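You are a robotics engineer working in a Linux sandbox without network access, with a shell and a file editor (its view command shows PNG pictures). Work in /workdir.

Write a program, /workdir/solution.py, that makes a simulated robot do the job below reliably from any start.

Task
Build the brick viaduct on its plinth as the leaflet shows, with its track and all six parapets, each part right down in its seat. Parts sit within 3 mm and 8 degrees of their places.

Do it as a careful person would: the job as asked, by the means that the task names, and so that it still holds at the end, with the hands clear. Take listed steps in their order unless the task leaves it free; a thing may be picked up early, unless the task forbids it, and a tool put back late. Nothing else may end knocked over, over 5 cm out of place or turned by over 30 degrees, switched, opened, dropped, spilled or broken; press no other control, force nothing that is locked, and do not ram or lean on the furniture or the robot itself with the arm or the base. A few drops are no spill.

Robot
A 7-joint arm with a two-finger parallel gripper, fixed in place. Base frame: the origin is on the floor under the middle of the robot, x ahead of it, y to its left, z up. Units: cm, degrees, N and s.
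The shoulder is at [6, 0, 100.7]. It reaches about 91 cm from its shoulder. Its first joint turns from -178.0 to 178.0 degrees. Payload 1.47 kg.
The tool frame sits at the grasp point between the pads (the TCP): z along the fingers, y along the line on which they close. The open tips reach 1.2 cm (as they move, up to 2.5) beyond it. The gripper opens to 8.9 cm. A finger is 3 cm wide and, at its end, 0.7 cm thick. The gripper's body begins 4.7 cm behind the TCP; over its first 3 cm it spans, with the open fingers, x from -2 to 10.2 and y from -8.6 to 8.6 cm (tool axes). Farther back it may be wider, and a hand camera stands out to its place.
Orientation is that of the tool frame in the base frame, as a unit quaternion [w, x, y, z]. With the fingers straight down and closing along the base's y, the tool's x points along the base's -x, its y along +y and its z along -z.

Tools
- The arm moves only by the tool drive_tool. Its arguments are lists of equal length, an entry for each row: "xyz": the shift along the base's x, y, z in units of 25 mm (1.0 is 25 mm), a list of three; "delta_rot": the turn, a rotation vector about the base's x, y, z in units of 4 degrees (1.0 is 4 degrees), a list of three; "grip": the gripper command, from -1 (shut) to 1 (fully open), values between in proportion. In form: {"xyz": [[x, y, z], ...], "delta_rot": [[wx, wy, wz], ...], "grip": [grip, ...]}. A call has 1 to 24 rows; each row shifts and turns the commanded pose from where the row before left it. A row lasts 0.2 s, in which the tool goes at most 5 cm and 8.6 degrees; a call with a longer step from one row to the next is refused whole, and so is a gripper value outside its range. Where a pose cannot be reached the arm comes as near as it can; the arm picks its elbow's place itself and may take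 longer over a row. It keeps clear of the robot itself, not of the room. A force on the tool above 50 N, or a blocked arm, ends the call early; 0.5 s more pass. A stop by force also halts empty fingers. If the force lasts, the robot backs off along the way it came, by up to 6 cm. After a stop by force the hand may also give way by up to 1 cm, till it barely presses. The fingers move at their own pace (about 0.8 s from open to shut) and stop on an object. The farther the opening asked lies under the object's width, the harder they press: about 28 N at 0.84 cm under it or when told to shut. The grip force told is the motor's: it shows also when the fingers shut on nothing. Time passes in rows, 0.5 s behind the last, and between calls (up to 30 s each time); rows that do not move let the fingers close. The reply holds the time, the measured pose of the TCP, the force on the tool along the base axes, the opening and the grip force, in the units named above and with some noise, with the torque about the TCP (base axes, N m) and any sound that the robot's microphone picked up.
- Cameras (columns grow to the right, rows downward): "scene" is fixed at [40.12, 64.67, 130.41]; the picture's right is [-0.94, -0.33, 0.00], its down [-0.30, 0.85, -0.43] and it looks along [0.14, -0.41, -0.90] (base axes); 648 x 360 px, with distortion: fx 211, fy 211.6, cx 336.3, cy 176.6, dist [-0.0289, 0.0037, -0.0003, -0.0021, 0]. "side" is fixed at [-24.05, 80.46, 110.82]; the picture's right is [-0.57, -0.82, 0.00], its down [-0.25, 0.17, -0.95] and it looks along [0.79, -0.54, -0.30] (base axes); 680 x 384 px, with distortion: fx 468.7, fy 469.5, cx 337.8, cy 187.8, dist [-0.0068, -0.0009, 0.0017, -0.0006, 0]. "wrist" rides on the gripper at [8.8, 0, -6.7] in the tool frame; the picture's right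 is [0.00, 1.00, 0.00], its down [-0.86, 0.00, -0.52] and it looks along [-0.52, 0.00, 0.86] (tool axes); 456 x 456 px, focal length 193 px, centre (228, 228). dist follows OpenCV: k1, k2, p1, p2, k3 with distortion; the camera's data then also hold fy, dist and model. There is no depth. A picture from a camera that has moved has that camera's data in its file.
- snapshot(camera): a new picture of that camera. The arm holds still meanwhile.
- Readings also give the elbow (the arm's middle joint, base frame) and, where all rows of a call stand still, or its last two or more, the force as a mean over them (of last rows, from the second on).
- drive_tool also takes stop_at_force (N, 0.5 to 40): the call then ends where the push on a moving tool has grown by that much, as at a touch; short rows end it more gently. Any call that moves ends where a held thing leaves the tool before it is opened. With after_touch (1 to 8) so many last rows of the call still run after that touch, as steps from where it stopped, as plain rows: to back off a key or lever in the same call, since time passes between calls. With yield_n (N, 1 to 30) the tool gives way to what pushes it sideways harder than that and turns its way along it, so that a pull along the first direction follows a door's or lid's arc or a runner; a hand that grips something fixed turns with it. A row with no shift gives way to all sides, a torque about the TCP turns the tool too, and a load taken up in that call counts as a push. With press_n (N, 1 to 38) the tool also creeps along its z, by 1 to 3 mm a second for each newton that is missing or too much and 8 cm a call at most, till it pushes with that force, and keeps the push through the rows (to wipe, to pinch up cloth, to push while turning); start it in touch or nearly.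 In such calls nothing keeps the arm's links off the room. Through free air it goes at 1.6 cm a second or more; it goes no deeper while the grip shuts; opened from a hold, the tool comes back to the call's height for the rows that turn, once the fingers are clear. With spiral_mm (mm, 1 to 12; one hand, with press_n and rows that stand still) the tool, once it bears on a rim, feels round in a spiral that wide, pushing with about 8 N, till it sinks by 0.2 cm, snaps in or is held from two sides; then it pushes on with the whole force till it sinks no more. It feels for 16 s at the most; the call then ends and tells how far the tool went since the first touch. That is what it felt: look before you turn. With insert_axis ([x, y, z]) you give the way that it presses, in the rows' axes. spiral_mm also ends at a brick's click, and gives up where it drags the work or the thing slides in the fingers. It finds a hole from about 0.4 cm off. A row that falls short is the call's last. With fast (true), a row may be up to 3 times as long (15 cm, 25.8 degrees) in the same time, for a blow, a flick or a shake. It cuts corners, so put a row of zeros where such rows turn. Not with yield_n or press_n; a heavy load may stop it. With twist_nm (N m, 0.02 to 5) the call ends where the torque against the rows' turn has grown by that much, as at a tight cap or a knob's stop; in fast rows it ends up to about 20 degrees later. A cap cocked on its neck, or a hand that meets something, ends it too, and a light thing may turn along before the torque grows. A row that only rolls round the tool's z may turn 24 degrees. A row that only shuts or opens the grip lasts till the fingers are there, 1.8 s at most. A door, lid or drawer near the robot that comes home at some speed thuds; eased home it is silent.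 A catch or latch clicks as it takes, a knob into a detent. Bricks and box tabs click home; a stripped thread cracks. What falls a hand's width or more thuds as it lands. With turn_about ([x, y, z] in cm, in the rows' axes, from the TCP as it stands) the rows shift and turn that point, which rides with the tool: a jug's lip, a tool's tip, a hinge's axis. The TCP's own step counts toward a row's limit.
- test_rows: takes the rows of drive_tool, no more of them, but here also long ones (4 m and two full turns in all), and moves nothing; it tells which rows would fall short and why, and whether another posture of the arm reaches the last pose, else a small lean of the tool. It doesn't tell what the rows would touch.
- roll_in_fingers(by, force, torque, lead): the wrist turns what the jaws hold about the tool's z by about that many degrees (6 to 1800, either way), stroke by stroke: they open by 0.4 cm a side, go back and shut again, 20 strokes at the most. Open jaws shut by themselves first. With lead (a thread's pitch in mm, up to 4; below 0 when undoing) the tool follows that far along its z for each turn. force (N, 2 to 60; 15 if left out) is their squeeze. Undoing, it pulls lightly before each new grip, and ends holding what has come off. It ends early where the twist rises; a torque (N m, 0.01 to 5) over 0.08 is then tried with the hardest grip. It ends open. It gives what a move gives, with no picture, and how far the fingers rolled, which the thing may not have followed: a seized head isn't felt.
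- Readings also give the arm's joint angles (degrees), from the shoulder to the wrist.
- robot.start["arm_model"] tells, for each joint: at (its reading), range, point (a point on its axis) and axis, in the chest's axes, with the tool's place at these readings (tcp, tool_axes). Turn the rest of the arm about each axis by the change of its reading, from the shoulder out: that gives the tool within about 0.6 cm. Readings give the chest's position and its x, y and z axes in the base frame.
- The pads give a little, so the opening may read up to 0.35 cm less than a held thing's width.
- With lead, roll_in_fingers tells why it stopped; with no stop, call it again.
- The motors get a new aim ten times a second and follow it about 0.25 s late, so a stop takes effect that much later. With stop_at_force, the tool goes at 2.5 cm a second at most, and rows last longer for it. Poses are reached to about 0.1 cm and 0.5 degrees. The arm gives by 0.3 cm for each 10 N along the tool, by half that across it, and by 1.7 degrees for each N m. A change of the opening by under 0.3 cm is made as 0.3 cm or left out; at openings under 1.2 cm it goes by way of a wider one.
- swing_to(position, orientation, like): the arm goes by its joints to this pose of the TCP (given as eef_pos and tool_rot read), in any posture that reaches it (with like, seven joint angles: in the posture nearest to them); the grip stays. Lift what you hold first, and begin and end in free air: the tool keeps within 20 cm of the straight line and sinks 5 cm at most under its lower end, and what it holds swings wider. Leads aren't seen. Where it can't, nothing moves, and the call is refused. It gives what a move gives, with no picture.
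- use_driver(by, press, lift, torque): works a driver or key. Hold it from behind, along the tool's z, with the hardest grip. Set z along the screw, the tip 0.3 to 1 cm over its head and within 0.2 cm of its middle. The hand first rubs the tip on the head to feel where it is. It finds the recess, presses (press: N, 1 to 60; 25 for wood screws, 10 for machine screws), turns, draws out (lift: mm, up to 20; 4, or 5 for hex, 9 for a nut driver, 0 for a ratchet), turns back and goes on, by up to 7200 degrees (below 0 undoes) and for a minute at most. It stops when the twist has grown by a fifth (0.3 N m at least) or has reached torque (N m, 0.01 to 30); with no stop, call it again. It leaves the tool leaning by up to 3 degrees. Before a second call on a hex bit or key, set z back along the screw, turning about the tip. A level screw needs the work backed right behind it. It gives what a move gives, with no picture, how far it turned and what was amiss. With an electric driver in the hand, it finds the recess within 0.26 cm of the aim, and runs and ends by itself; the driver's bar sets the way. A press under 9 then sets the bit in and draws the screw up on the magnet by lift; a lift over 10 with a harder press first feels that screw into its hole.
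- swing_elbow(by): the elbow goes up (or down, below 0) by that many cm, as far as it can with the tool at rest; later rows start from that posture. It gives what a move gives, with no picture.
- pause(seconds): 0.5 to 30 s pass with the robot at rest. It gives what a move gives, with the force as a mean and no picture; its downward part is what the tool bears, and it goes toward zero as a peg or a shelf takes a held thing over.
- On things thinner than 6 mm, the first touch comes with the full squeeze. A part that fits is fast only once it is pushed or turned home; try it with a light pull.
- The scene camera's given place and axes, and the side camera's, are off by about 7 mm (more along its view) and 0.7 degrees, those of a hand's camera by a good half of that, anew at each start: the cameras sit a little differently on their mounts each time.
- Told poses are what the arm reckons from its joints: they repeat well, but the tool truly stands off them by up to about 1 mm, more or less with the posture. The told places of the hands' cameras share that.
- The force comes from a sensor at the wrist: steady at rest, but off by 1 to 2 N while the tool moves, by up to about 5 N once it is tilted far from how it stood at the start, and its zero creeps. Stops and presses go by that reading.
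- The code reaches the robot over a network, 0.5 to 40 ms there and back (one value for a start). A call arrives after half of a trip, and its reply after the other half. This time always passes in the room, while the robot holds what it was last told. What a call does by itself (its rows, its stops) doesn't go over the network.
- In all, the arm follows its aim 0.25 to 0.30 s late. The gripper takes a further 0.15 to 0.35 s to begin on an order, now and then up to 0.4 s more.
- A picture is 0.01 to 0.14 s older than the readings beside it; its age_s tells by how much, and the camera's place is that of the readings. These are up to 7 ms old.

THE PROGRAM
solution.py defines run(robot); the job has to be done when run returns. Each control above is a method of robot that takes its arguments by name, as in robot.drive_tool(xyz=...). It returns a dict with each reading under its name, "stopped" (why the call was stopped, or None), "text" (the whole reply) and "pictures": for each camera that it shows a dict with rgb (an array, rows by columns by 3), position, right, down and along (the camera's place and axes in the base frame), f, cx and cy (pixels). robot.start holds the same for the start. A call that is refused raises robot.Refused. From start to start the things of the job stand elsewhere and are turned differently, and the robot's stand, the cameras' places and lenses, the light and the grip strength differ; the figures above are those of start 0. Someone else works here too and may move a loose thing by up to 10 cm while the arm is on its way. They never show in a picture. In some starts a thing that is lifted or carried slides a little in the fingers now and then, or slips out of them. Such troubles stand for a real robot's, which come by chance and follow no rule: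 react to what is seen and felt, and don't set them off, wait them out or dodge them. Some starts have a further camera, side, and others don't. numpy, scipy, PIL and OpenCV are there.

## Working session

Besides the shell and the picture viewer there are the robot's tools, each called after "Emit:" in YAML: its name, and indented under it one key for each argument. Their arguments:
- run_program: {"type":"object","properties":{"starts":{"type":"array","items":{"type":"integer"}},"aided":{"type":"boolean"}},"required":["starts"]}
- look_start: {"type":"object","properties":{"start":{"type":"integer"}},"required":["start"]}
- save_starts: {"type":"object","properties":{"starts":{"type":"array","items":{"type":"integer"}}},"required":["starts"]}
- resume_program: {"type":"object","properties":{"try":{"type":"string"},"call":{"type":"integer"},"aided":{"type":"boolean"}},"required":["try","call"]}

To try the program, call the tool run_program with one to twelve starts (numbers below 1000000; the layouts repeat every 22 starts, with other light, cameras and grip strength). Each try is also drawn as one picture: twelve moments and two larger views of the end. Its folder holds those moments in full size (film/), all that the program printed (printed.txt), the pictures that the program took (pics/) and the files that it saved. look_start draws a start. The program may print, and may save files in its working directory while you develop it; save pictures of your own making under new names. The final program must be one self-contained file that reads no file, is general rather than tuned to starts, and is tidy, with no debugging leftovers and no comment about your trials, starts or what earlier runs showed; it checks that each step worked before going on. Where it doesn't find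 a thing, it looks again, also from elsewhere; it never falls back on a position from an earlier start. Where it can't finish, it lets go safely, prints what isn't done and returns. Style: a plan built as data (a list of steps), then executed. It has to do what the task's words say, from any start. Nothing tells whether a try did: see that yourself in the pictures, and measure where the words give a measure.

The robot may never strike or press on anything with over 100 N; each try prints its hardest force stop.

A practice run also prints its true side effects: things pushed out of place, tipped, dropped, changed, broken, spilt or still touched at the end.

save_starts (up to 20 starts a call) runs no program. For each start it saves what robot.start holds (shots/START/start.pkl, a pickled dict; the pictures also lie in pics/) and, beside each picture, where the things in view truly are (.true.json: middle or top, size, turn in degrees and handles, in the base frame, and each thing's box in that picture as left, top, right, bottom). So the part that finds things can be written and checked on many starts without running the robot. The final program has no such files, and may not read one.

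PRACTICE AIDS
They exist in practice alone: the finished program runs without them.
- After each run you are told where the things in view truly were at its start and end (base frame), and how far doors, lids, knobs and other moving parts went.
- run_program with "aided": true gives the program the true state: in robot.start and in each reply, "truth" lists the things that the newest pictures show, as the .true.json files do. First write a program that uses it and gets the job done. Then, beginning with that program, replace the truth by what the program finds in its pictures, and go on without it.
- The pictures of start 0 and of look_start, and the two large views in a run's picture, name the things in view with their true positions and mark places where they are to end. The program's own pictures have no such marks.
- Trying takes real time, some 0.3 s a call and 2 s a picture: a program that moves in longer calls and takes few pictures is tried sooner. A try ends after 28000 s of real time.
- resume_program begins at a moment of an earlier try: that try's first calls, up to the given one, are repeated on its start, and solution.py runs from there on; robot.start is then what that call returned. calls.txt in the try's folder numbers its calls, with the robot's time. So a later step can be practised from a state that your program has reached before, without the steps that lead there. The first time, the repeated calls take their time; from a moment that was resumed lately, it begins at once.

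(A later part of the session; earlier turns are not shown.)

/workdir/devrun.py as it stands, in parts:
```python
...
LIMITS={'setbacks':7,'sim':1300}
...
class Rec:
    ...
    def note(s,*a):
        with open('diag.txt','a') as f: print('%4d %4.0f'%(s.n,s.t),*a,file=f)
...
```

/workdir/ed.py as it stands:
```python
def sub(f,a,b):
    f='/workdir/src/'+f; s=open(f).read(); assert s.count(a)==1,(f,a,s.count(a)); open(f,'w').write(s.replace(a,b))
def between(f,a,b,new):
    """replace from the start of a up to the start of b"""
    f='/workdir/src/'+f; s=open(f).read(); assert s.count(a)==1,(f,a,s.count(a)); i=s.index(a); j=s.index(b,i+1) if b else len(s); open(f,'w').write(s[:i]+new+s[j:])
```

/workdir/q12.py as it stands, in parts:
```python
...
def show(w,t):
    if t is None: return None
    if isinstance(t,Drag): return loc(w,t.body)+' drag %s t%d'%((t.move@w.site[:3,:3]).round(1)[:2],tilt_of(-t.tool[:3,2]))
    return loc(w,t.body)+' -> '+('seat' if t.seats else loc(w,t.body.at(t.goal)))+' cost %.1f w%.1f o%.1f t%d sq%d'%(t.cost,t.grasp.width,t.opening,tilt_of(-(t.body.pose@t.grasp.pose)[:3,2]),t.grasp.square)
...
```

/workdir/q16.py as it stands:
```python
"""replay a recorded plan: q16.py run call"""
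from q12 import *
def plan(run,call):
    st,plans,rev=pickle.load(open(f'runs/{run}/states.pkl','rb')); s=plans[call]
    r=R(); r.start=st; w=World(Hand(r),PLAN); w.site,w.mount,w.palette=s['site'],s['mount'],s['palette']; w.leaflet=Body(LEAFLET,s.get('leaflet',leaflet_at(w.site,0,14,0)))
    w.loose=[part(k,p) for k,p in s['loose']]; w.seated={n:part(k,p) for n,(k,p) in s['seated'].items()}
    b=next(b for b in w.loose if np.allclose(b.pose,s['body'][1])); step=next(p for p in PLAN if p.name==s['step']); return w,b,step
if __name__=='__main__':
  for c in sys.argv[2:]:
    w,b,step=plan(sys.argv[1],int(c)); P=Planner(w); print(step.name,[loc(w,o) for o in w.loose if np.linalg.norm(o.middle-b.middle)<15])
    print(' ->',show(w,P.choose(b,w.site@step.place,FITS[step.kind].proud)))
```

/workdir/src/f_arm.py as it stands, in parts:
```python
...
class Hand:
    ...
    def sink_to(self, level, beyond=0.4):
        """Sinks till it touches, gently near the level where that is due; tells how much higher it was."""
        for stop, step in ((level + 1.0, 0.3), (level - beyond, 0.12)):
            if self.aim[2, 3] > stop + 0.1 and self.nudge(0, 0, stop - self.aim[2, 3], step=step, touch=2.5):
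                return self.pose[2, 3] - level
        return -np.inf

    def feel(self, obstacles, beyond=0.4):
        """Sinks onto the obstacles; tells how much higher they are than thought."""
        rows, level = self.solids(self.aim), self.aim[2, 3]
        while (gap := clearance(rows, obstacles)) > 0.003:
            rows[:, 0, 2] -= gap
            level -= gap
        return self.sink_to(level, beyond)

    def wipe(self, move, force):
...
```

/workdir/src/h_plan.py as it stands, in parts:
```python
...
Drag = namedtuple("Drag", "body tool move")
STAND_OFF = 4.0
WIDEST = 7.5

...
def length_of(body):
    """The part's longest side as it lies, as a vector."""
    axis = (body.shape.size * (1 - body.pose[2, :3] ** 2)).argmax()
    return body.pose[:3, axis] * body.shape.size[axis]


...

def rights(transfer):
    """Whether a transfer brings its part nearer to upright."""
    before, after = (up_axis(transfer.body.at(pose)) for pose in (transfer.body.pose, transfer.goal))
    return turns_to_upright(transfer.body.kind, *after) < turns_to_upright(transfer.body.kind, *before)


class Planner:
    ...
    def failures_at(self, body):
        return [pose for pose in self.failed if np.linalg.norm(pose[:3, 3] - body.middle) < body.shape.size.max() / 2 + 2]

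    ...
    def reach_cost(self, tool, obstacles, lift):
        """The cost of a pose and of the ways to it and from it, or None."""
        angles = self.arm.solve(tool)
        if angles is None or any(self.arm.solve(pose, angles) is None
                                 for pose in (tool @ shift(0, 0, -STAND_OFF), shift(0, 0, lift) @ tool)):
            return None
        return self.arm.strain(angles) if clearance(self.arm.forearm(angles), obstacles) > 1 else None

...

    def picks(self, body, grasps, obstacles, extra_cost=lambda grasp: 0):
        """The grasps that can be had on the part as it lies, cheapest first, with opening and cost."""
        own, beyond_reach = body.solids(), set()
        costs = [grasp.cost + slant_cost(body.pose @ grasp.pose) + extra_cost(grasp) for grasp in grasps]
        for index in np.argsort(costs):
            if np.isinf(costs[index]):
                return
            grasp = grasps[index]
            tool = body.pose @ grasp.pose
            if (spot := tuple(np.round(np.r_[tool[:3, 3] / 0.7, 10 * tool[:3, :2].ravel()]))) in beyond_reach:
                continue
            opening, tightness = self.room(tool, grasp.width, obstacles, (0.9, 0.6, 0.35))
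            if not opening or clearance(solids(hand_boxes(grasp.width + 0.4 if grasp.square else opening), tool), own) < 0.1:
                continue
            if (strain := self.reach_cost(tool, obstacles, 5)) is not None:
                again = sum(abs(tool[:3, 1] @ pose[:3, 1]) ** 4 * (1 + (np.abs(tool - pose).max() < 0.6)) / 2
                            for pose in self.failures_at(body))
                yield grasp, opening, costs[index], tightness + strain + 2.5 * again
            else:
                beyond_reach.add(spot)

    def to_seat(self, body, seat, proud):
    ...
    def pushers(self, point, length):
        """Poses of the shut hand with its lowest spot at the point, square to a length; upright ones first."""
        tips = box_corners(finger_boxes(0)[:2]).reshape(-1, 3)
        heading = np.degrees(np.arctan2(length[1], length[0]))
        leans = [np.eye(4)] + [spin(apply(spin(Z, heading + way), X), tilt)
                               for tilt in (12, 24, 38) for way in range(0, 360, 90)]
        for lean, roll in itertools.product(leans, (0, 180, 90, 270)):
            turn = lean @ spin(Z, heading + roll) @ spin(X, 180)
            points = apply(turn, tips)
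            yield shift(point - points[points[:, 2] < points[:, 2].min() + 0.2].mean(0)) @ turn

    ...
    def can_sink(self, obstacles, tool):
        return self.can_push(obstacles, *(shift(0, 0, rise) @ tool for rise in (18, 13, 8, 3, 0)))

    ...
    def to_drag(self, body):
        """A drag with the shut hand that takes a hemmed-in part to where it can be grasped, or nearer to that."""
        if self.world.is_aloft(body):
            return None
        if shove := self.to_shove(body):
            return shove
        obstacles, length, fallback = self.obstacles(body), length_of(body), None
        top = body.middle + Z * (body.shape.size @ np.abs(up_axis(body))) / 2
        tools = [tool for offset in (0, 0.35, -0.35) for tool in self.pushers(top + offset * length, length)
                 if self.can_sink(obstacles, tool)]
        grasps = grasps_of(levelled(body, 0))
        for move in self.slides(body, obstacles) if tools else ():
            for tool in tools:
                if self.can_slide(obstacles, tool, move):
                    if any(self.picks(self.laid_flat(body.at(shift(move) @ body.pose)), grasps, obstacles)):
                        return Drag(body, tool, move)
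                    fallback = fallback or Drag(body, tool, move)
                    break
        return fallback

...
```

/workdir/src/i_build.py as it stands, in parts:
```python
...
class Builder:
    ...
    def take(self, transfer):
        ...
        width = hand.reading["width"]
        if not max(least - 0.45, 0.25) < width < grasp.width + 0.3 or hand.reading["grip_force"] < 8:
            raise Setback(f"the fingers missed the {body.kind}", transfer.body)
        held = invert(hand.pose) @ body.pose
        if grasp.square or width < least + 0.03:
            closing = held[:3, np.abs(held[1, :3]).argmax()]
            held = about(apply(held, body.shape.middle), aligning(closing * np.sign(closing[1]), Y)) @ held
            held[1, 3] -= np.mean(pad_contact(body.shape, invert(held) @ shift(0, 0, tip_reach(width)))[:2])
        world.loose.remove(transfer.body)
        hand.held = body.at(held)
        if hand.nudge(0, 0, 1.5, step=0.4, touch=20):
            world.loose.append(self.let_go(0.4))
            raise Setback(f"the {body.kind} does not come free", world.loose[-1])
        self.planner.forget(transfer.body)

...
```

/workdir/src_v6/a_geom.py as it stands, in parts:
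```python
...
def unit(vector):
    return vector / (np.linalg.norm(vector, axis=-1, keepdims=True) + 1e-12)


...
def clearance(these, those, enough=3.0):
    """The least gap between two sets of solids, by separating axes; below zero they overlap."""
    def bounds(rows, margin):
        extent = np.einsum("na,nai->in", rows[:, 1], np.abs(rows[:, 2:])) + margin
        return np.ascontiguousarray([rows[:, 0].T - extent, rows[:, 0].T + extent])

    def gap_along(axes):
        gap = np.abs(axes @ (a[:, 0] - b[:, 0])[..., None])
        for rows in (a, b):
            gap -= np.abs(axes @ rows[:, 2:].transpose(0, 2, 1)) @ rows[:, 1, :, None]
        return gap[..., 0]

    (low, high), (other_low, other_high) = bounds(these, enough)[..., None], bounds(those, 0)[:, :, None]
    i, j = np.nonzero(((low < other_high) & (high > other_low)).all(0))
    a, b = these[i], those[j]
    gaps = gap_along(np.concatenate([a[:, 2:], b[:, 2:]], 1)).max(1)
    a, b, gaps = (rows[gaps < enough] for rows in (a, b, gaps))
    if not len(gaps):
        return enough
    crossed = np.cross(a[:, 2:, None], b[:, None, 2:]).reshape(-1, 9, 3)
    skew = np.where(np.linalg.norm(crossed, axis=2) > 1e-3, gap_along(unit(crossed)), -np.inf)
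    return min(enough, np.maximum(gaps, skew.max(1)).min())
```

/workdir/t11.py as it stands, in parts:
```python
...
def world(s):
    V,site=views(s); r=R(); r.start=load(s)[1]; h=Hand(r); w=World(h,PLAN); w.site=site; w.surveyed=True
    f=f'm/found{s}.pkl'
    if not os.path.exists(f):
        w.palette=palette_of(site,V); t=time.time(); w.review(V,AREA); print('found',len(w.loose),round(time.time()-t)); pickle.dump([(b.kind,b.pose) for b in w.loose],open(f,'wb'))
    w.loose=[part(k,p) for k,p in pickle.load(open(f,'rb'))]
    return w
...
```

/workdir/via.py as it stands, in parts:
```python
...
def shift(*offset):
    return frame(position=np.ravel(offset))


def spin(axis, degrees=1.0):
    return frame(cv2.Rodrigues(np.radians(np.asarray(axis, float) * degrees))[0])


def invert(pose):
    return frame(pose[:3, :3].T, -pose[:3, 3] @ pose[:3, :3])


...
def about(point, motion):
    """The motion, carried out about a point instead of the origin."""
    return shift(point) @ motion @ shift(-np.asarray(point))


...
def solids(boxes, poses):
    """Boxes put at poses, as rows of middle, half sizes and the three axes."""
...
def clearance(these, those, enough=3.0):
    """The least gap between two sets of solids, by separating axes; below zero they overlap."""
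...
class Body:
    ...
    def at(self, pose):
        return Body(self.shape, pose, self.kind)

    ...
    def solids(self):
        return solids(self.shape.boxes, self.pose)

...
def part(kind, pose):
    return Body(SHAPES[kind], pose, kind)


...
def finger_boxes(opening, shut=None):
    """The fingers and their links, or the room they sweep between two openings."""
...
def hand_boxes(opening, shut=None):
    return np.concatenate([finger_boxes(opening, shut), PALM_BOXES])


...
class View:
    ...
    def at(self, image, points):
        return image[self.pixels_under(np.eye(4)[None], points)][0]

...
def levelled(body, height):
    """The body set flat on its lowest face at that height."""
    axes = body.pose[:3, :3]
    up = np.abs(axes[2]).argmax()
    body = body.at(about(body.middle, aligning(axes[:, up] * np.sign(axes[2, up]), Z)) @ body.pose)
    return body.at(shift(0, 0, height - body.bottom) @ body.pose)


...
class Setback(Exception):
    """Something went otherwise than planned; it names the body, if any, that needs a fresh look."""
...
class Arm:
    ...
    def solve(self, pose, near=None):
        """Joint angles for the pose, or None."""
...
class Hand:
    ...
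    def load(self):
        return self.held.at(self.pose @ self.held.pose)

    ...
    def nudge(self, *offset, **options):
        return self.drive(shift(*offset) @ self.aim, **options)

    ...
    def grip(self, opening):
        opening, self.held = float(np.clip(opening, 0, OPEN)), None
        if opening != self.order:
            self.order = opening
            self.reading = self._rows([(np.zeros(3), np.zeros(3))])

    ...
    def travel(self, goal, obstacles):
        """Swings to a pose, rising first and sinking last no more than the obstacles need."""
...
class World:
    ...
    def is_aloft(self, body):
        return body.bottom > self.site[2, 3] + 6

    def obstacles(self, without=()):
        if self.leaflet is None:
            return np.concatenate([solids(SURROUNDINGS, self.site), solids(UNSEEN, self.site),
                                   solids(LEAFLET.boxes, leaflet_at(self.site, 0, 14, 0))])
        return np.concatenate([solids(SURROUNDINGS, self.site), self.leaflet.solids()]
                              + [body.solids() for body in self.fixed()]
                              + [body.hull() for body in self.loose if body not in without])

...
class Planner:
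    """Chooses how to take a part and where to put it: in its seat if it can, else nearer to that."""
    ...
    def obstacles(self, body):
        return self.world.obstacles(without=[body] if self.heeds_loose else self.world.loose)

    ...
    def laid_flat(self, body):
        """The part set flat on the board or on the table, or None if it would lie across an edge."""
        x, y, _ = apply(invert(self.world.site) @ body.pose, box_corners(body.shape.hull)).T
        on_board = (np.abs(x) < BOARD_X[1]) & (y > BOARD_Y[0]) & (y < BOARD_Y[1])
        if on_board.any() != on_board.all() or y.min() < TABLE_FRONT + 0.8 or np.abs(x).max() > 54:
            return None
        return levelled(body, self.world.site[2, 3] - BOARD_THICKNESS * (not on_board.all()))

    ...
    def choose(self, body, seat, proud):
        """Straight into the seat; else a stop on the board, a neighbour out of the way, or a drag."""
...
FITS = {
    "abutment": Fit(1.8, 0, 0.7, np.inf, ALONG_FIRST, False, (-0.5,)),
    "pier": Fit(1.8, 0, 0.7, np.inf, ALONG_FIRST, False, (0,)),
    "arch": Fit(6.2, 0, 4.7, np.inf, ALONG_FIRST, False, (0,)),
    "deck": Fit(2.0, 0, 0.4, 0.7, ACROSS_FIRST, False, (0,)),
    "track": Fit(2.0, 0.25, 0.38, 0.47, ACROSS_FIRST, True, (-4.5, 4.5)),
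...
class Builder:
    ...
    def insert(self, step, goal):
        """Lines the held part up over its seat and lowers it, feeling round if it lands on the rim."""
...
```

```bash
cd /workdir; cat > q25.py <<'E'
"""synthetic: parts on the lawn beside/under the finished viaduct; q25.py run kind"""
from q16 import *
run,kind=sys.argv[1:3]
st,plans,rev=pickle.load(open(f'runs/{run}/states.pkl','rb')); w,b,step=plan(run,max(plans))
upto={'parapet':15,'track':11,'deck':9}[kind]
w.seated={s.name:part(s.kind,w.site@s.place) for s in PLAN[:upto]}; step=PLAN[upto]
face={'parapet':spin(X,90),'track':np.eye(4),'deck':spin(X,180)}[kind]
for x,y,yaw in itertools.product((-9,0,4.5),(-7.5,-4,-3,-1.5,1.5,3,4,7.5),(0,35,90)):
    b=part(kind,w.site@shift(x,y,0)@spin(Z,yaw)@face@shift(-SHAPES[kind].middle)); b=levelled(b,w.site[2,3]+(2.2 if abs(y)<5 else 0)); w.loose=[]
    if clearance(b.at(shift(0,0,0.05)@b.pose).solids(),w.obstacles())<0: continue
    out=[]; t=time.time()
    for k in range(3):
        w.loose=[b]; P=Planner(w); m=P.choose(b,w.site@step.place,FITS[kind].proud); out.append(show(w,m) and show(w,m).split(') ',1)[1])
        if not isinstance(m,Drag): break
        b=P.laid_flat(b.at(shift(m.move)@b.pose)) or b
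    print((x,y,yaw),out,'%.0fs'%(time.time()-t),flush=True)
E
(python q25.py 026_start5 parapet > /tmp/o1 2>&1 & python q25.py 026_start5 track > /tmp/o2 2>&1; wait); cut -c1-190 /tmp/o1 /tmp/o2
```

```text
(-9, -7.5, 0) ['drag [-13.   -3.5] t11', '-> par(-33.00,0.50,4.39 y120 t90) cost 8.1 w1.7 o3.5 t19 sq1'] 2s
(-9, -4, 0) ['drag [-17.4  -4.7] t37', '-> par(-33.00,0.50,4.39 y90 t90) cost 8.0 w1.7 o3.5 t19 sq1'] 2s
(-9, -4, 90) ['-> par(-33.00,0.50,4.39 y-30 t90) cost 5.2 w1.7 o3.5 t46 sq1'] 1s
(-9, -3, 90) ['-> par(-36.00,-4.50,4.39 y-0 t90) cost 5.4 w1.7 o3.5 t46 sq1'] 1s
(-9, -1.5, 90) ['-> par(-33.00,0.50,4.39 y-120 t90) cost 6.5 w1.7 o3.5 t46 sq1'] 1s
(-9, 1.5, 90) ['-> par(-33.00,0.50,4.39 y150 t90) cost 8.9 w1.7 o3.5 t19 sq1'] 1s
(-9, 3, 90) ['-> par(-33.00,0.50,4.39 y120 t90) cost 8.3 w1.7 o3.5 t19 sq1'] 1s
(-9, 4, 0) [None] 1s
(-9, 4, 90) ['-> par(-33.00,0.50,4.39 y90 t90) cost 8.2 w1.7 o3.5 t19 sq1'] 1s
(-9, 7.5, 0) ['drag [2.1 2.1] t11', '-> par(-33.00,0.50,4.39 y90 t90) cost 8.5 w1.7 o2.4 t19 sq1'] 2s
(0, -7.5, 0) ['drag [ 2.1 -2.1] t11', '-> par(-33.00,0.50,4.39 y90 t90) cost 8.5 w1.7 o2.4 t19 sq1'] 2s
(0, -4, 0) ['drag [ 0. -6.] t37', '-> par(-33.00,0.50,4.39 y120 t90) cost 8.2 w1.7 o2.9 t19 sq1'] 3s
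(0, -4, 90) ['-> par(-33.00,0.50,4.39 y-120 t90) cost 4.7 w1.7 o3.5 t46 sq1'] 1s
(0, -3, 90) ['-> par(-33.00,0.50,4.39 y-120 t90) cost 4.9 w1.7 o3.5 t46 sq1'] 0s
(0, -1.5, 90) ['-> par(-36.00,-4.50,4.39 y-0 t90) cost 6.0 w1.7 o3.5 t46 sq1'] 1s
(0, 1.5, 90) ['-> par(-33.00,0.50,4.39 y150 t90) cost 8.8 w1.7 o3.5 t19 sq1'] 1s
(0, 3, 90) ['-> par(-33.00,0.50,4.39 y90 t90) cost 8.3 w1.7 o3.5 t19 sq1'] 0s
(0, 4, 0) [None] 1s
(0, 4, 90) ['-> par(-33.00,0.50,4.39 y120 t90) cost 7.9 w1.7 o3.5 t19 sq1'] 0s
(0, 7.5, 0) ['drag [1.5 2.6] t11', '-> par(-33.00,0.50,4.39 y120 t90) cost 8.0 w1.7 o3.5 t19 sq1'] 2s
(4.5, -7.5, 0) ['drag [ 2.1 -2.1] t11', '-> par(-33.00,0.50,4.39 y90 t90) cost 8.5 w1.7 o2.4 t19 sq1'] 2s
(4.5, -4, 0) ['drag [ 0. -6.] t37', '-> par(-33.00,0.50,4.39 y90 t90) cost 8.2 w1.7 o2.9 t19 sq1'] 2s
(4.5, 4, 0) [None] 1s
(4.5, 7.5, 0) ['drag [-1.5  2.6] t11', '-> par(-33.00,0.50,4.39 y90 t90) cost 8.0 w1.7 o3.5 t19 sq1'] 2s
(-9, -7.5, 0) ['drag [-15.9  -4.3] t11', '-> seat cost 3.1 w2.5 o4.3 t0 sq1'] 1s
(-9, -4, 0) ['drag [-18.8  -5. ] t37', '-> seat cost 3.0 w2.5 o4.3 t0 sq1'] 1s
(-9, -4, 90) ['-> seat cost 4.7 w2.5 o4.3 t10 sq1'] 0s
(-9, -3, 90) ['-> seat cost 4.7 w2.5 o4.3 t10 sq1'] 0s
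(-9, -1.5, 90) ['-> seat cost 5.4 w2.5 o4.3 t10 sq1'] 0s
(-9, 1.5, 90) ['-> seat cost 5.0 w2.5 o4.3 t9 sq1'] 0s
(-9, 3, 90) ['-> seat cost 4.3 w2.5 o4.3 t9 sq1'] 0s
(-9, 4, 0) [None] 1s
(-9, 4, 90) ['-> seat cost 4.3 w2.5 o4.3 t9 sq1'] 0s
(-9, 7.5, 0) ['drag [-22.5   0. ] t11', '-> seat cost 3.0 w2.5 o4.3 t0 sq1'] 1s
(0, -7.5, 0) ['drag [-31.5   0. ] t11', '-> seat cost 3.0 w2.5 o4.3 t0 sq1'] 2s
(0, -4, 0) ['drag [-5.3 -5.3] t37', '-> tra(-33.00,0.50,0.38 y-90 t0) cost 12.4 w2.9 o4.7 t32 sq0'] 4s
(0, -4, 90) ['-> seat cost 4.5 w2.5 o4.3 t10 sq1'] 0s
(0, -3, 90) ['-> seat cost 4.5 w2.5 o4.3 t10 sq1'] 0s
(0, -1.5, 90) ['-> seat cost 5.2 w2.5 o4.3 t10 sq1'] 0s
(0, 1.5, 90) ['-> seat cost 5.0 w2.5 o4.3 t9 sq1'] 0s
(0, 3, 90) ['-> seat cost 4.3 w2.5 o4.3 t9 sq1'] 0s
(0, 4, 0) [None] 1s
(0, 4, 90) ['-> seat cost 4.3 w2.5 o4.3 t9 sq1'] 0s
(0, 7.5, 0) ['drag [1.5 2.6] t11', '-> seat cost 3.5 w2.5 o3.2 t0 sq1'] 1s
(4.5, -7.5, 0) ['drag [-34.5   0. ] t11', '-> seat cost 3.0 w2.5 o4.3 t0 sq1'] 2s
(4.5, -4, 0) ['drag [ 0. -6.] t37', '-> seat cost 3.5 w2.5 o3.2 t0 sq1'] 2s
(4.5, 4, 0) [None] 1s
(4.5, 7.5, 0) ['drag [1.5 2.6] t11', '-> seat cost 3.5 w2.5 o3.2 t0 sq1'] 2s
```

```bash
cd /workdir; cat > /tmp/e6.py <<'E'
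import sys; sys.path.insert(0,'/workdir')
from ed import *
sub('h_plan.py','''    def picks(self, body, grasps''','''    def is_under_cover(self, body):
        """Whether a part that lies on the ground would catch on an arch or a deck if it were lifted."""
        cover = [other.solids() for other in self.world.seated.values() if other.kind in ("arch", "deck")]
        if not cover or self.world.is_aloft(body):
            return False
        way = solids(body.shape.boxes, [shift(0, 0, rise) @ body.pose for rise in np.arange(1.0, 14)])
        return clearance(way, np.concatenate(cover), 0.1) < min(clearance(body.solids(), np.concatenate(cover), 0.1), 0.1) - 0.15

    def picks(self, body, grasps''')
sub('h_plan.py','''        own, beyond_reach = body.solids(), set()
''','''        if self.is_under_cover(body):
            return
        own, beyond_reach = body.solids(), set()
''')
sub('h_plan.py','for tilt in (12, 24, 38) for way','for tilt in (10, 18, 27, 38) for way')
sub('h_plan.py','''        tools = [tool for offset in (0, 0.35, -0.35) for tool in self.pushers(top + offset * length, length)
                 if self.can_sink(obstacles, tool)]
''','''        for sides in ((0,), (1.5, -1.5), (2.7, -2.7)):
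            spots = [top + along * length + side * unit(np.cross(length, Z)) for side in sides for along in (0, 0.35, -0.35)]
            tools = [landed(tool, body) for spot in spots for tool in self.pushers(spot, length)]
            if tools := [tool for tool in tools if tool is not None and self.can_sink(obstacles, tool)]:
                break
''')
sub('h_plan.py','''def rights(transfer):''','''def landed(tool, body):
    """The pose at which the shut fingers come down on a part from near this one, or None if they miss it."""
    tool, own = shift(0, 0, 1) @ tool, body.solids()
    fall = free_fall(solids(finger_boxes(0)[:2] * (0.8, 0.6, 1), tool), own, 2.0)
    return shift(0, 0, -free_fall(solids(finger_boxes(0)[:2], tool), own, 2.0)) @ tool if fall < 2.0 else None


def rights(transfer):''')
sub('f_arm.py','''        rows, level = self.solids(self.aim), self.aim[2, 3]
        while (gap := clearance(rows, obstacles)) > 0.003:
            rows[:, 0, 2] -= gap
            level -= gap
        return self.sink_to(level, beyond)
''','''        return self.sink_to(self.aim[2, 3] - free_fall(self.solids(self.aim), obstacles, 60), beyond)
''')
sub('a_geom.py','''    return min(enough, np.maximum(gaps, skew.max(1)).min())
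''','''    return min(enough, np.maximum(gaps, skew.max(1)).min())


def free_fall(these, those, limit):
    """How far the first solids can sink before they meet the others, up to about the limit."""
    these, fall = these.copy(), 0.0
    while fall < limit and (gap := clearance(these, those)) > 0.003:
        these[:, 0, 2] -= gap
        fall += gap
    return fall
''')
E
python /tmp/e6.py; sh mk.sh; (python q25.py 026_start5 parapet > /tmp/o1 2>&1 & python q25.py 026_start14 parapet > /tmp/o2 2>&1; wait); cut -c1-190 /tmp/o1; grep -v "'-> par" /tmp/o2 | cut -c1-190
```

```text
(-9, -7.5, 0) ['drag [-13.   -3.5] t10', '-> par(-33.00,0.50,4.39 y120 t90) cost 8.1 w1.7 o3.5 t19 sq1'] 2s
(-9, -4, 0) ['drag [-17.4  -4.7] t37', '-> par(-33.00,0.50,4.39 y90 t90) cost 8.0 w1.7 o3.5 t19 sq1'] 2s
(-9, -4, 90) ['drag [ 8.5 -8.5] t38', '-> par(-36.00,-4.50,4.39 y-120 t90) cost 8.9 w1.7 o3.5 t32 sq1'] 2s
(-9, -3, 90) ['drag [ 3.8 -6.5] t18', '-> par(-33.00,0.50,4.39 y-150 t90) cost 8.9 w1.7 o3.5 t44 sq1'] 2s
(-9, -1.5, 90) [None] 1s
(-9, 1.5, 90) [None] 1s
(-9, 3, 90) [None] 1s
(-9, 4, 0) ['drag [-19.5   0. ] t18', '-> par(-36.00,-4.50,4.39 y-120 t90) cost 8.4 w1.7 o3.5 t32 sq1'] 3s
(-9, 4, 90) [None] 1s
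(-9, 7.5, 0) ['drag [3.9 2.2] t10', '-> par(-33.00,0.50,4.39 y120 t90) cost 8.5 w1.7 o2.4 t19 sq1'] 2s
(0, -7.5, 0) ['drag [ 2.1 -2.1] t10', '-> par(-33.00,0.50,4.39 y90 t90) cost 8.5 w1.7 o2.4 t19 sq1'] 2s
(0, -4, 0) ['drag [ 1.6 -5.8] t37', '-> par(-33.00,0.50,4.39 y120 t90) cost 8.4 w1.7 o2.4 t19 sq1'] 2s
(0, -4, 90) ['drag [  0. -12.] t0', '-> par(-36.00,-4.50,4.39 y-120 t90) cost 8.6 w1.7 o3.5 t32 sq1'] 1s
(0, -3, 90) ['drag [  0. -12.] t10', '-> par(-36.00,-4.50,4.39 y150 t90) cost 8.7 w1.7 o3.5 t32 sq1'] 2s
(0, -1.5, 90) ['drag [ 0. -9.] t38', '-> par(-33.00,0.50,4.39 y-150 t90) cost 8.7 w1.7 o3.5 t44 sq1'] 2s
(0, 1.5, 90) [None] 1s
(0, 3, 90) [None] 1s
(0, 4, 0) ['drag [-27.   0.] t18', '-> par(-36.00,-4.50,4.39 y150 t90) cost 8.4 w1.7 o3.5 t32 sq1'] 3s
(0, 4, 90) [None] 1s
(0, 7.5, 0) ['drag [1.5 2.6] t10', '-> par(-33.00,0.50,4.39 y120 t90) cost 8.0 w1.7 o3.5 t19 sq1'] 2s
(4.5, -7.5, 0) ['drag [-2.1 -2.1] t10', '-> par(-33.00,0.50,4.39 y120 t90) cost 8.4 w1.7 o2.4 t19 sq1'] 2s
(4.5, -4, 0) ['drag [ 0. -6.] t37', '-> par(-33.00,0.50,4.39 y90 t90) cost 8.3 w1.7 o2.9 t19 sq1'] 3s
(4.5, 4, 0) ['drag [-31.5   0. ] t18', '-> par(-36.00,-4.50,4.39 y-120 t90) cost 8.3 w1.7 o3.5 t32 sq1'] 3s
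(4.5, 7.5, 0) ['drag [-1.5  2.6] t10', '-> par(-33.00,0.50,4.39 y120 t90) cost 8.0 w1.7 o3.5 t19 sq1'] 2s
(-9, -3, 90) [None] 1s
(-9, -1.5, 90) [None] 1s
(-9, 1.5, 90) [None] 1s
(-9, 3, 90) [None] 1s
(-9, 4, 90) [None] 1s
(0, -4, 90) [None] 1s
(0, -3, 90) [None] 1s
(0, -1.5, 90) [None] 1s
(0, 1.5, 90) [None] 1s
(0, 3, 90) [None] 1s
(0, 4, 90) [None] 1s
```

```bash
cd /workdir; cat > /tmp/e7.py <<'E'
import sys; sys.path.insert(0,'/workdir')
from ed import *
between('h_plan.py','    def is_under_cover(self','    def picks(self','''    def is_under_cover(self, body):
        """Whether a part that lies on the ground would catch on an arch or a deck if it were lifted."""
        cover = [other.solids() for other in self.world.seated.values() if other.kind in ("arch", "deck")]
        if not cover or self.world.is_aloft(body):
            return False
        now, lifted = (clearance(solids(body.shape.boxes, [shift(0, 0, rise) @ body.pose for rise in rises]),
                                 np.concatenate(cover), 0.3) for rises in ([0], range(1, 14)))
        return lifted < now - 0.15

    def way_out(self, body, grasp, obstacles):
        """The level move that takes a part, once it is lifted a little, out from under the viaduct, or None."""
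        if not self.is_under_cover(body):
            return np.zeros(3)
        carried = np.concatenate([body.solids(), solids(hand_boxes(grasp.width), body.pose @ grasp.pose)])
        for line, sign in itertools.product((unit(length_of(body) * (1, 1, 0)), self.world.site[:3, 1]), (-1, 1)):
            for move in np.outer(np.arange(1, 15), sign * line):
                rows, moved = carried.copy(), body.at(shift(move + LIFT * Z) @ body.pose)
                rows[:, 0] += move + LIFT * Z
                if clearance(rows, obstacles, 0.2) < 0.1 or self.arm.solve(moved.pose @ grasp.pose) is None:
                    break
                if not self.is_under_cover(moved.at(shift(-sign * line) @ moved.pose)):
                    return move
        return None

''')
sub('h_plan.py','''        if self.is_under_cover(body):
            return
        own, beyond_reach = body.solids(), set()
''','''        own, covered, beyond_reach = body.solids(), self.is_under_cover(body), set()
''')
sub('h_plan.py','''            if (strain := self.reach_cost(tool, obstacles, 5)) is not None:
                again = sum(abs(tool[:3, 1] @ pose[:3, 1]) ** 4 * (1 + (np.abs(tool - pose).max() < 0.6)) / 2
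                            for pose in self.failures_at(body))
                yield grasp, opening, costs[index], tightness + strain + 2.5 * again
            else:
                beyond_reach.add(spot)
''','''            if (strain := self.reach_cost(tool, obstacles, 5)) is None:
                beyond_reach.add(spot)
            elif not covered or self.way_out(body, grasp, obstacles) is not None:
                again = sum(abs(tool[:3, 1] @ pose[:3, 1]) ** 4 * (1 + (np.abs(tool - pose).max() < 0.6)) / 2
                            for pose in self.failures_at(body))
                yield grasp, opening, costs[index], tightness + strain + 2.5 * again
''')
sub('h_plan.py','STAND_OFF = 4.0\n','STAND_OFF, LIFT = 4.0, 1.5\n')
sub('i_build.py','''        world.loose.remove(transfer.body)
        hand.held = body.at(held)
        if hand.nudge(0, 0, 1.5, step=0.4, touch=20):
''','''        world.loose.remove(transfer.body)
        hand.held = body.at(held)
        way_out = self.planner.way_out(transfer.body, grasp, world.obstacles())
        if hand.nudge(0, 0, LIFT, step=0.4, touch=20) or (way_out.any() and hand.nudge(way_out, step=0.4, touch=6)):
''')
E
python /tmp/e7.py; sh mk.sh; (python q25.py 026_start5 parapet > /tmp/o1 2>&1 & python q25.py 026_start14 parapet > /tmp/o2 2>&1; wait); grep "90)" /tmp/o1| cut -c1-190 ; grep -v "'-> par" /tmp/o2 | cut -c1-190
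```

```text
(-9, -7.5, 0) ['drag [-13.   -3.5] t10', '-> par(-33.00,0.50,4.39 y120 t90) cost 8.1 w1.7 o3.5 t19 sq1'] 2s
(-9, -4, 0) ['drag [-17.4  -4.7] t37', '-> par(-33.00,0.50,4.39 y90 t90) cost 8.0 w1.7 o3.5 t19 sq1'] 2s
(-9, -4, 90) ['-> par(-33.00,0.50,4.39 y-30 t90) cost 5.2 w1.7 o3.5 t46 sq1'] 1s
(-9, -3, 90) ['-> par(-33.00,0.50,4.39 y-150 t90) cost 8.9 w1.7 o3.5 t44 sq1'] 1s
(-9, -1.5, 90) ['-> par(-33.00,0.50,4.39 y-150 t90) cost 9.6 w1.7 o3.5 t44 sq1'] 1s
(-9, 1.5, 90) [None] 2s
(-9, 3, 90) [None] 2s
(-9, 4, 0) ['drag [-19.5   0. ] t18', '-> par(-36.00,-4.50,4.39 y-120 t90) cost 8.3 w1.7 o3.5 t32 sq1'] 3s
(-9, 4, 90) [None] 2s
(-9, 7.5, 0) ['drag [3.9 2.2] t10', '-> par(-33.00,0.50,4.39 y120 t90) cost 8.6 w1.7 o2.4 t19 sq1'] 2s
(0, -7.5, 0) ['drag [ 2.1 -2.1] t10', '-> par(-33.00,0.50,4.39 y120 t90) cost 8.4 w1.7 o2.4 t19 sq1'] 2s
(0, -4, 0) ['drag [ 0. -6.] t37', '-> par(-33.00,0.50,4.39 y90 t90) cost 8.2 w1.7 o2.9 t19 sq1'] 3s
(0, -4, 90) ['-> par(-33.00,0.50,4.39 y-120 t90) cost 4.7 w1.7 o3.5 t46 sq1'] 1s
(0, -3, 90) ['-> par(-33.00,0.50,4.39 y-30 t90) cost 4.9 w1.7 o3.5 t46 sq1'] 0s
(0, -1.5, 90) ['-> par(-33.00,0.50,4.39 y-30 t90) cost 6.0 w1.7 o3.5 t46 sq1'] 1s
(0, 1.5, 90) [None] 2s
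(0, 3, 90) [None] 2s
(0, 4, 0) ['drag [-28.5   0. ] t18', '-> par(-36.00,-4.50,4.39 y-120 t90) cost 8.4 w1.7 o3.5 t32 sq1'] 3s
(0, 4, 90) [None] 2s
(0, 7.5, 0) ['drag [-1.5  2.6] t10', '-> par(-33.00,0.50,4.39 y90 t90) cost 8.0 w1.7 o3.5 t19 sq1'] 2s
(4.5, -7.5, 0) ['drag [-2.1 -2.1] t10', '-> par(-33.00,0.50,4.39 y120 t90) cost 8.5 w1.7 o2.4 t19 sq1'] 2s
(4.5, -4, 0) ['drag [ 1.6 -5.8] t37', '-> par(-33.00,0.50,4.39 y120 t90) cost 8.4 w1.7 o2.4 t19 sq1'] 2s
(4.5, 4, 0) ['drag [-31.5   0. ] t18', '-> par(-36.00,-4.50,4.39 y150 t90) cost 8.4 w1.7 o3.5 t32 sq1'] 3s
(4.5, 7.5, 0) ['drag [-1.5  2.6] t10', '-> par(-33.00,0.50,4.39 y90 t90) cost 8.0 w1.7 o3.5 t19 sq1'] 2s
(-9, 1.5, 90) [None] 2s
(-9, 3, 90) [None] 1s
(-9, 4, 90) [None] 2s
(0, -1.5, 90) [None] 2s
(0, 1.5, 90) [None] 2s
(0, 3, 90) [None] 2s
(0, 4, 90) [None] 1s
```

```bash
cd /workdir; cat > exp5.py <<'E'
"""recovery practice: parts are let fall just above their seats"""
import numpy as np,exp3
def main(via,rec,quota,chance=None):
    from types import SimpleNamespace as NS
    V=NS(**vars(via)); g=np.random.default_rng(int(rec.start['pictures']['wrist']['rgb'].sum())); insert=via.Builder.insert; left=dict(quota); done=set()
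    def ins(self,step,goal):
        todo=sum(s.kind==step.kind and s.name not in self.world.seated for s in via.PLAN)
        if step.name not in done and left.get(step.kind,0)>0 and g.random()<left[step.kind]/todo:
            left[step.kind]-=1; done.add(step.name); h=self.hand; k=g.choice([0.3,1.0]); d=g.uniform(-1,1,4)*(1.5*k,0.7*k,1.5,4*k)+(0,0,1.5,0); mid=goal[:3,3]
            pose=via.shift(self.world.site[:3,:3]@np.r_[d[:2],via.FITS[step.kind].hover+d[2]])@via.about(mid,via.spin(V.Z,d[3]))@goal
            h.travel(pose@via.invert(h.held.pose),self.world.obstacles()); lost=h.load; h.grip(h.reading['width']+0.7); rec.note('DROP over seat',step.name,d.round(1)); raise via.Setback('the %s has left the fingers'%step.kind,lost)
        return insert(self,step,goal)
    via.Builder.insert=ins
    exp3.main(via,rec,chance or {})
E
cat > solution.py <<'E'
import sys; sys.path.insert(0,'/workdir')
import devrun,exp5
devrun.LIMITS.update(setbacks=24,sim=2400)
def run(robot): devrun.run(robot,lambda via,rec:exp5.main(via,rec,dict(pier=1,arch=1,deck=1,track=2,parapet=3)))
E
python -c "import via"; python -m pyflakes via.py 2>/dev/null
```

```text
(no output)
```

Emit:
run_program:
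  starts: [18,21,110,119]
  aided: true

```text
start 18: the program ran to its end; ended at 2363 s after 1524 calls; force stops 0; side effects: none; picture: runs/029_start18/film.png
truly, at the start (base frame, cm): viaduct abutment middle [14.6, 50.9, 81.6], turned 47.0 degrees; viaduct pier middle [20.7, 52.7, 80.6], turned 43.0 degrees; viaduct track middle [21.2, 33.9, 76.3], turned -45.0 degrees; viaduct abutment middle [21.2, 65.1, 81.6], turned -45.0 degrees; viaduct pier middle [2.0, 59.3, 80.6], turned -153.0 degrees; viaduct track middle [33.2, 21.9, 76.3], turned -45.0 degrees; viaduct arch middle [60.8, 25.5, 77.6], turned -45.0 degrees; deck slab middle [-4.7, 55.5, 75.8], turned -35.0 degrees; parapet wall middle [44.3, 8.8, 76.4], turned -45.0 degrees; parapet wall middle [63.9, 10.8, 76.0], turned -141.0 degrees; viaduct arch middle [68.9, 17.3, 77.6], turned -45.0 degrees; deck slab middle [12.0, 61.7, 75.8], turned 32.0 degrees; parapet wall middle [70.1, 4.5, 74.3], turned 17.0 degrees; parapet wall middle [55.4, 3.3, 76.4], turned -45.0 degrees; viaduct arch middle [51.5, 15.8, 77.6], turned -144.0 degrees; deck slab middle [9.1, 40.4, 75.8], turned 59.0 degrees
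truly, at the end (base frame, cm): viaduct abutment middle [48.4, 28.7, 83.0], turned 135.0 degrees; viaduct pier middle [41.4, 35.8, 82.0], turned -45.0 degrees; viaduct track middle [33.4, 43.8, 88.6], turned -45.0 degrees; viaduct abutment middle [27.9, 49.2, 83.0], turned -45.0 degrees; viaduct pier middle [35.0, 42.1, 82.0], turned 135.0 degrees; viaduct track middle [33.2, 21.9, 76.3], turned -45.0 degrees; viaduct arch middle [31.8, 45.4, 85.2], turned -45.0 degrees; deck slab middle [38.2, 39.0, 87.9], turned -45.0 degrees; parapet wall middle [39.8, 40.7, 88.9], turned -45.0 degrees; parapet wall middle [63.9, 10.8, 76.0], turned -141.0 degrees; viaduct arch middle [38.5, 39.4, 81.5], turned -18.0 degrees; deck slab middle [12.0, 61.7, 75.8], turned 32.0 degrees; parapet wall middle [70.1, 4.5, 74.3], turned 17.0 degrees; parapet wall middle [30.2, 43.7, 88.8], turned 135.0 degrees; viaduct arch middle [38.2, 39.0, 85.3], turned 135.0 degrees; deck slab middle [31.8, 45.4, 87.8], turned 135.0 degrees
the pier has left the fingers
the arch has left the fingers
no arch is in sight
no arch is in sight
no arch is in sight
no arch is in sight
not done: right arch, right deck, right track, far right parapet, near right parapet
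calls 1524 sim 2363 real 2162 cpu 318

start 21: the program ran to its end; ended at 1796 s after 1169 calls; force stops 0; side effects: none; picture: runs/029_start21/film.png
truly, at the start (base frame, cm): viaduct abutment middle [61.0, 39.0, 81.6], turned -90.0 degrees; viaduct pier middle [62.7, 24.3, 80.6], turned 5.0 degrees; viaduct track middle [39.0, 9.0, 76.3], turned -90.0 degrees; viaduct abutment middle [54.1, 27.1, 81.6], turned -173.0 degrees; viaduct pier middle [54.9, 21.4, 80.6], turned -98.0 degrees; viaduct track middle [39.0, -8.0, 76.3], turned -90.0 degrees; viaduct arch middle [57.1, -23.1, 77.6], turned 21.0 degrees; deck slab middle [34.8, 44.8, 75.5], turned -56.0 degrees; parapet wall middle [37.5, -25.1, 76.4], turned -90.0 degrees; parapet wall middle [37.5, -36.9, 76.4], turned -90.0 degrees; viaduct arch middle [42.2, -45.7, 76.4], turned -11.0 degrees; deck slab middle [38.3, 32.7, 75.8], turned -104.0 degrees; parapet wall middle [41.5, -25.1, 76.4], turned -90.0 degrees; parapet wall middle [41.5, -36.9, 76.4], turned -90.0 degrees; viaduct arch middle [53.8, -34.2, 77.6], turned 123.0 degrees; deck slab middle [40.5, 22.5, 75.8], turned 0.0 degrees
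truly, at the end (base frame, cm): viaduct abutment middle [54.5, -14.0, 83.0], turned 90.0 degrees; viaduct pier middle [54.5, -4.0, 82.0], turned 90.0 degrees; viaduct track middle [54.5, 7.2, 88.5], turned -90.0 degrees; viaduct abutment middle [54.5, 15.0, 83.0], turned -90.0 degrees; viaduct pier middle [54.5, 5.0, 82.0], turned -90.0 degrees; viaduct track middle [54.6, -6.3, 88.5], turned -90.0 degrees; viaduct arch middle [54.6, -8.5, 85.2], turned 90.0 degrees; deck slab middle [54.5, 0.5, 87.8], turned -90.0 degrees; parapet wall middle [52.3, 0.5, 88.8], turned -90.0 degrees; parapet wall middle [56.8, 0.5, 88.8], turned -90.0 degrees; viaduct arch middle [54.5, 0.5, 85.2], turned -90.0 degrees; deck slab middle [54.5, 9.5, 87.8], turned -90.0 degrees; parapet wall middle [52.3, 9.5, 88.8], turned -90.0 degrees; parapet wall middle [56.9, -8.5, 88.8], turned -90.0 degrees; viaduct arch middle [54.5, 9.5, 85.2], turned 90.0 degrees; deck slab middle [54.6, -8.6, 87.8], turned -90.0 degrees
the abutment has left the fingers
the pier has left the fingers
the arch has left the fingers
the deck has left the fingers
the track has left the fingers
the track has left the fingers
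calls 1169 sim 1796 real 1624 cpu 117

start 110: the program ran to its end; ended at 2185 s after 1386 calls; force stops 0; side effects: vd track0 is still touched; picture: runs/029_start110/film.png
truly, at the start (base frame, cm): viaduct abutment middle [33.4, 64.2, 81.6], turned 90.0 degrees; viaduct pier middle [33.5, 51.1, 80.6], turned 60.0 degrees; viaduct track middle [42.4, 26.9, 76.3], turned -45.0 degrees; viaduct abutment middle [40.8, 48.3, 81.6], turned 165.0 degrees; viaduct pier middle [45.8, 53.6, 80.6], turned -92.0 degrees; viaduct track middle [54.4, 14.8, 76.3], turned -45.0 degrees; viaduct arch middle [84.1, 12.9, 77.6], turned 141.0 degrees; deck slab middle [19.3, 53.0, 75.7], turned 26.0 degrees; parapet wall middle [65.5, 1.7, 76.4], turned -45.0 degrees; parapet wall middle [79.4, 19.2, 76.0], turned -153.0 degrees; viaduct arch middle [88.8, -0.1, 77.0], turned -167.0 degrees; deck slab middle [26.0, 43.9, 75.8], turned -98.0 degrees; parapet wall middle [68.3, 4.5, 76.4], turned -45.0 degrees; parapet wall middle [82.1, -9.0, 74.8], turned -130.0 degrees; viaduct arch middle [80.3, 8.1, 77.6], turned -45.0 degrees; deck slab middle [33.9, 37.5, 75.8], turned 45.0 degrees
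truly, at the end (base frame, cm): viaduct abutment middle [69.7, 21.6, 83.0], turned 135.0 degrees; viaduct pier middle [62.6, 28.7, 82.0], turned 135.0 degrees; viaduct track middle [55.1, 36.2, 88.5], turned -45.0 degrees; viaduct abutment middle [49.2, 42.1, 83.0], turned -45.0 degrees; viaduct pier middle [56.2, 35.0, 82.0], turned -45.0 degrees; viaduct track middle [54.4, 14.8, 76.3], turned -45.0 degrees; viaduct arch middle [59.5, 31.8, 85.2], turned 135.0 degrees; deck slab middle [65.9, 25.5, 87.8], turned -45.0 degrees; parapet wall middle [65.5, 1.7, 76.4], turned -45.0 degrees; parapet wall middle [79.4, 19.2, 76.0], turned -153.0 degrees; viaduct arch middle [65.8, 25.5, 85.2], turned -45.0 degrees; deck slab middle [59.5, 31.9, 87.8], turned 135.0 degrees; parapet wall middle [68.3, 4.5, 76.4], turned -45.0 degrees; parapet wall middle [82.1, -9.0, 74.8], turned -130.0 degrees; viaduct arch middle [53.1, 38.2, 85.2], turned 135.0 degrees; deck slab middle [53.1, 38.2, 87.8], turned 135.0 degrees
the pier has left the fingers
the arch has left the fingers
the abutment is not where it was
the deck has left the fingers
the arch can be neither grasped nor pushed
the left pier is not right in its seat
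CAP
calls 1386 sim 2185 real 1945 cpu 226

start 119: the program ran to its end; ended at 2068 s after 1267 calls; force stops 0; side effects: none; picture: runs/029_start119/film.png
truly, at the start (base frame, cm): viaduct abutment middle [29.7, 56.6, 81.6], turned -45.0 degrees; viaduct pier middle [16.6, 52.7, 79.4], turned -24.0 degrees; viaduct track middle [35.4, 19.8, 76.3], turned -45.0 degrees; viaduct abutment middle [32.8, 38.8, 81.6], turned 41.0 degrees; viaduct pier middle [41.3, 46.7, 80.6], turned 40.0 degrees; viaduct track middle [47.4, 7.8, 76.3], turned -45.0 degrees; viaduct arch middle [68.5, 7.8, 77.6], turned 55.0 degrees; deck slab middle [10.2, 39.3, 75.8], turned 56.0 degrees; parapet wall middle [58.4, -5.4, 76.4], turned -45.0 degrees; parapet wall middle [81.7, -9.9, 74.8], turned 63.0 degrees; viaduct arch middle [87.3, -1.5, 77.0], turned -4.0 degrees; deck slab middle [28.4, 45.3, 75.8], turned 51.0 degrees; parapet wall middle [61.2, -2.5, 76.4], turned -45.0 degrees; parapet wall middle [69.6, -10.9, 76.4], turned -45.0 degrees; viaduct arch middle [73.2, 1.1, 77.6], turned -45.0 degrees; deck slab middle [26.9, 30.4, 75.8], turned 45.0 degrees
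truly, at the end (base frame, cm): viaduct abutment middle [42.1, 35.0, 83.0], turned -45.0 degrees; viaduct pier middle [55.5, 21.6, 82.0], turned 135.0 degrees; viaduct track middle [47.7, 29.5, 88.5], turned -46.0 degrees; viaduct abutment middle [62.6, 14.5, 83.0], turned 135.0 degrees; viaduct pier middle [49.2, 27.9, 82.0], turned -45.0 degrees; viaduct track middle [57.1, 19.9, 88.5], turned -45.0 degrees; viaduct arch middle [46.0, 31.2, 85.2], turned 135.0 degrees; deck slab middle [52.3, 24.8, 87.8], turned 134.0 degrees; parapet wall middle [47.6, 32.8, 88.8], turned -45.0 degrees; parapet wall middle [57.0, 16.8, 88.8], turned 135.0 degrees; viaduct arch middle [52.3, 24.8, 85.2], turned -46.0 degrees; deck slab middle [46.0, 31.2, 87.8], turned 135.0 degrees; parapet wall middle [50.6, 23.2, 88.8], turned -46.0 degrees; parapet wall middle [53.9, 26.3, 88.8], turned -46.0 degrees; viaduct arch middle [58.7, 18.4, 85.2], turned 135.0 degrees; deck slab middle [58.7, 18.4, 87.8], turned 135.0 degrees
the pier has left the fingers
the arch has left the fingers
the deck has left the fingers
the track has left the fingers
the track has left the fingers
the parapet has left the fingers
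calls 1267 sim 2068 real 1904 cpu 171
```

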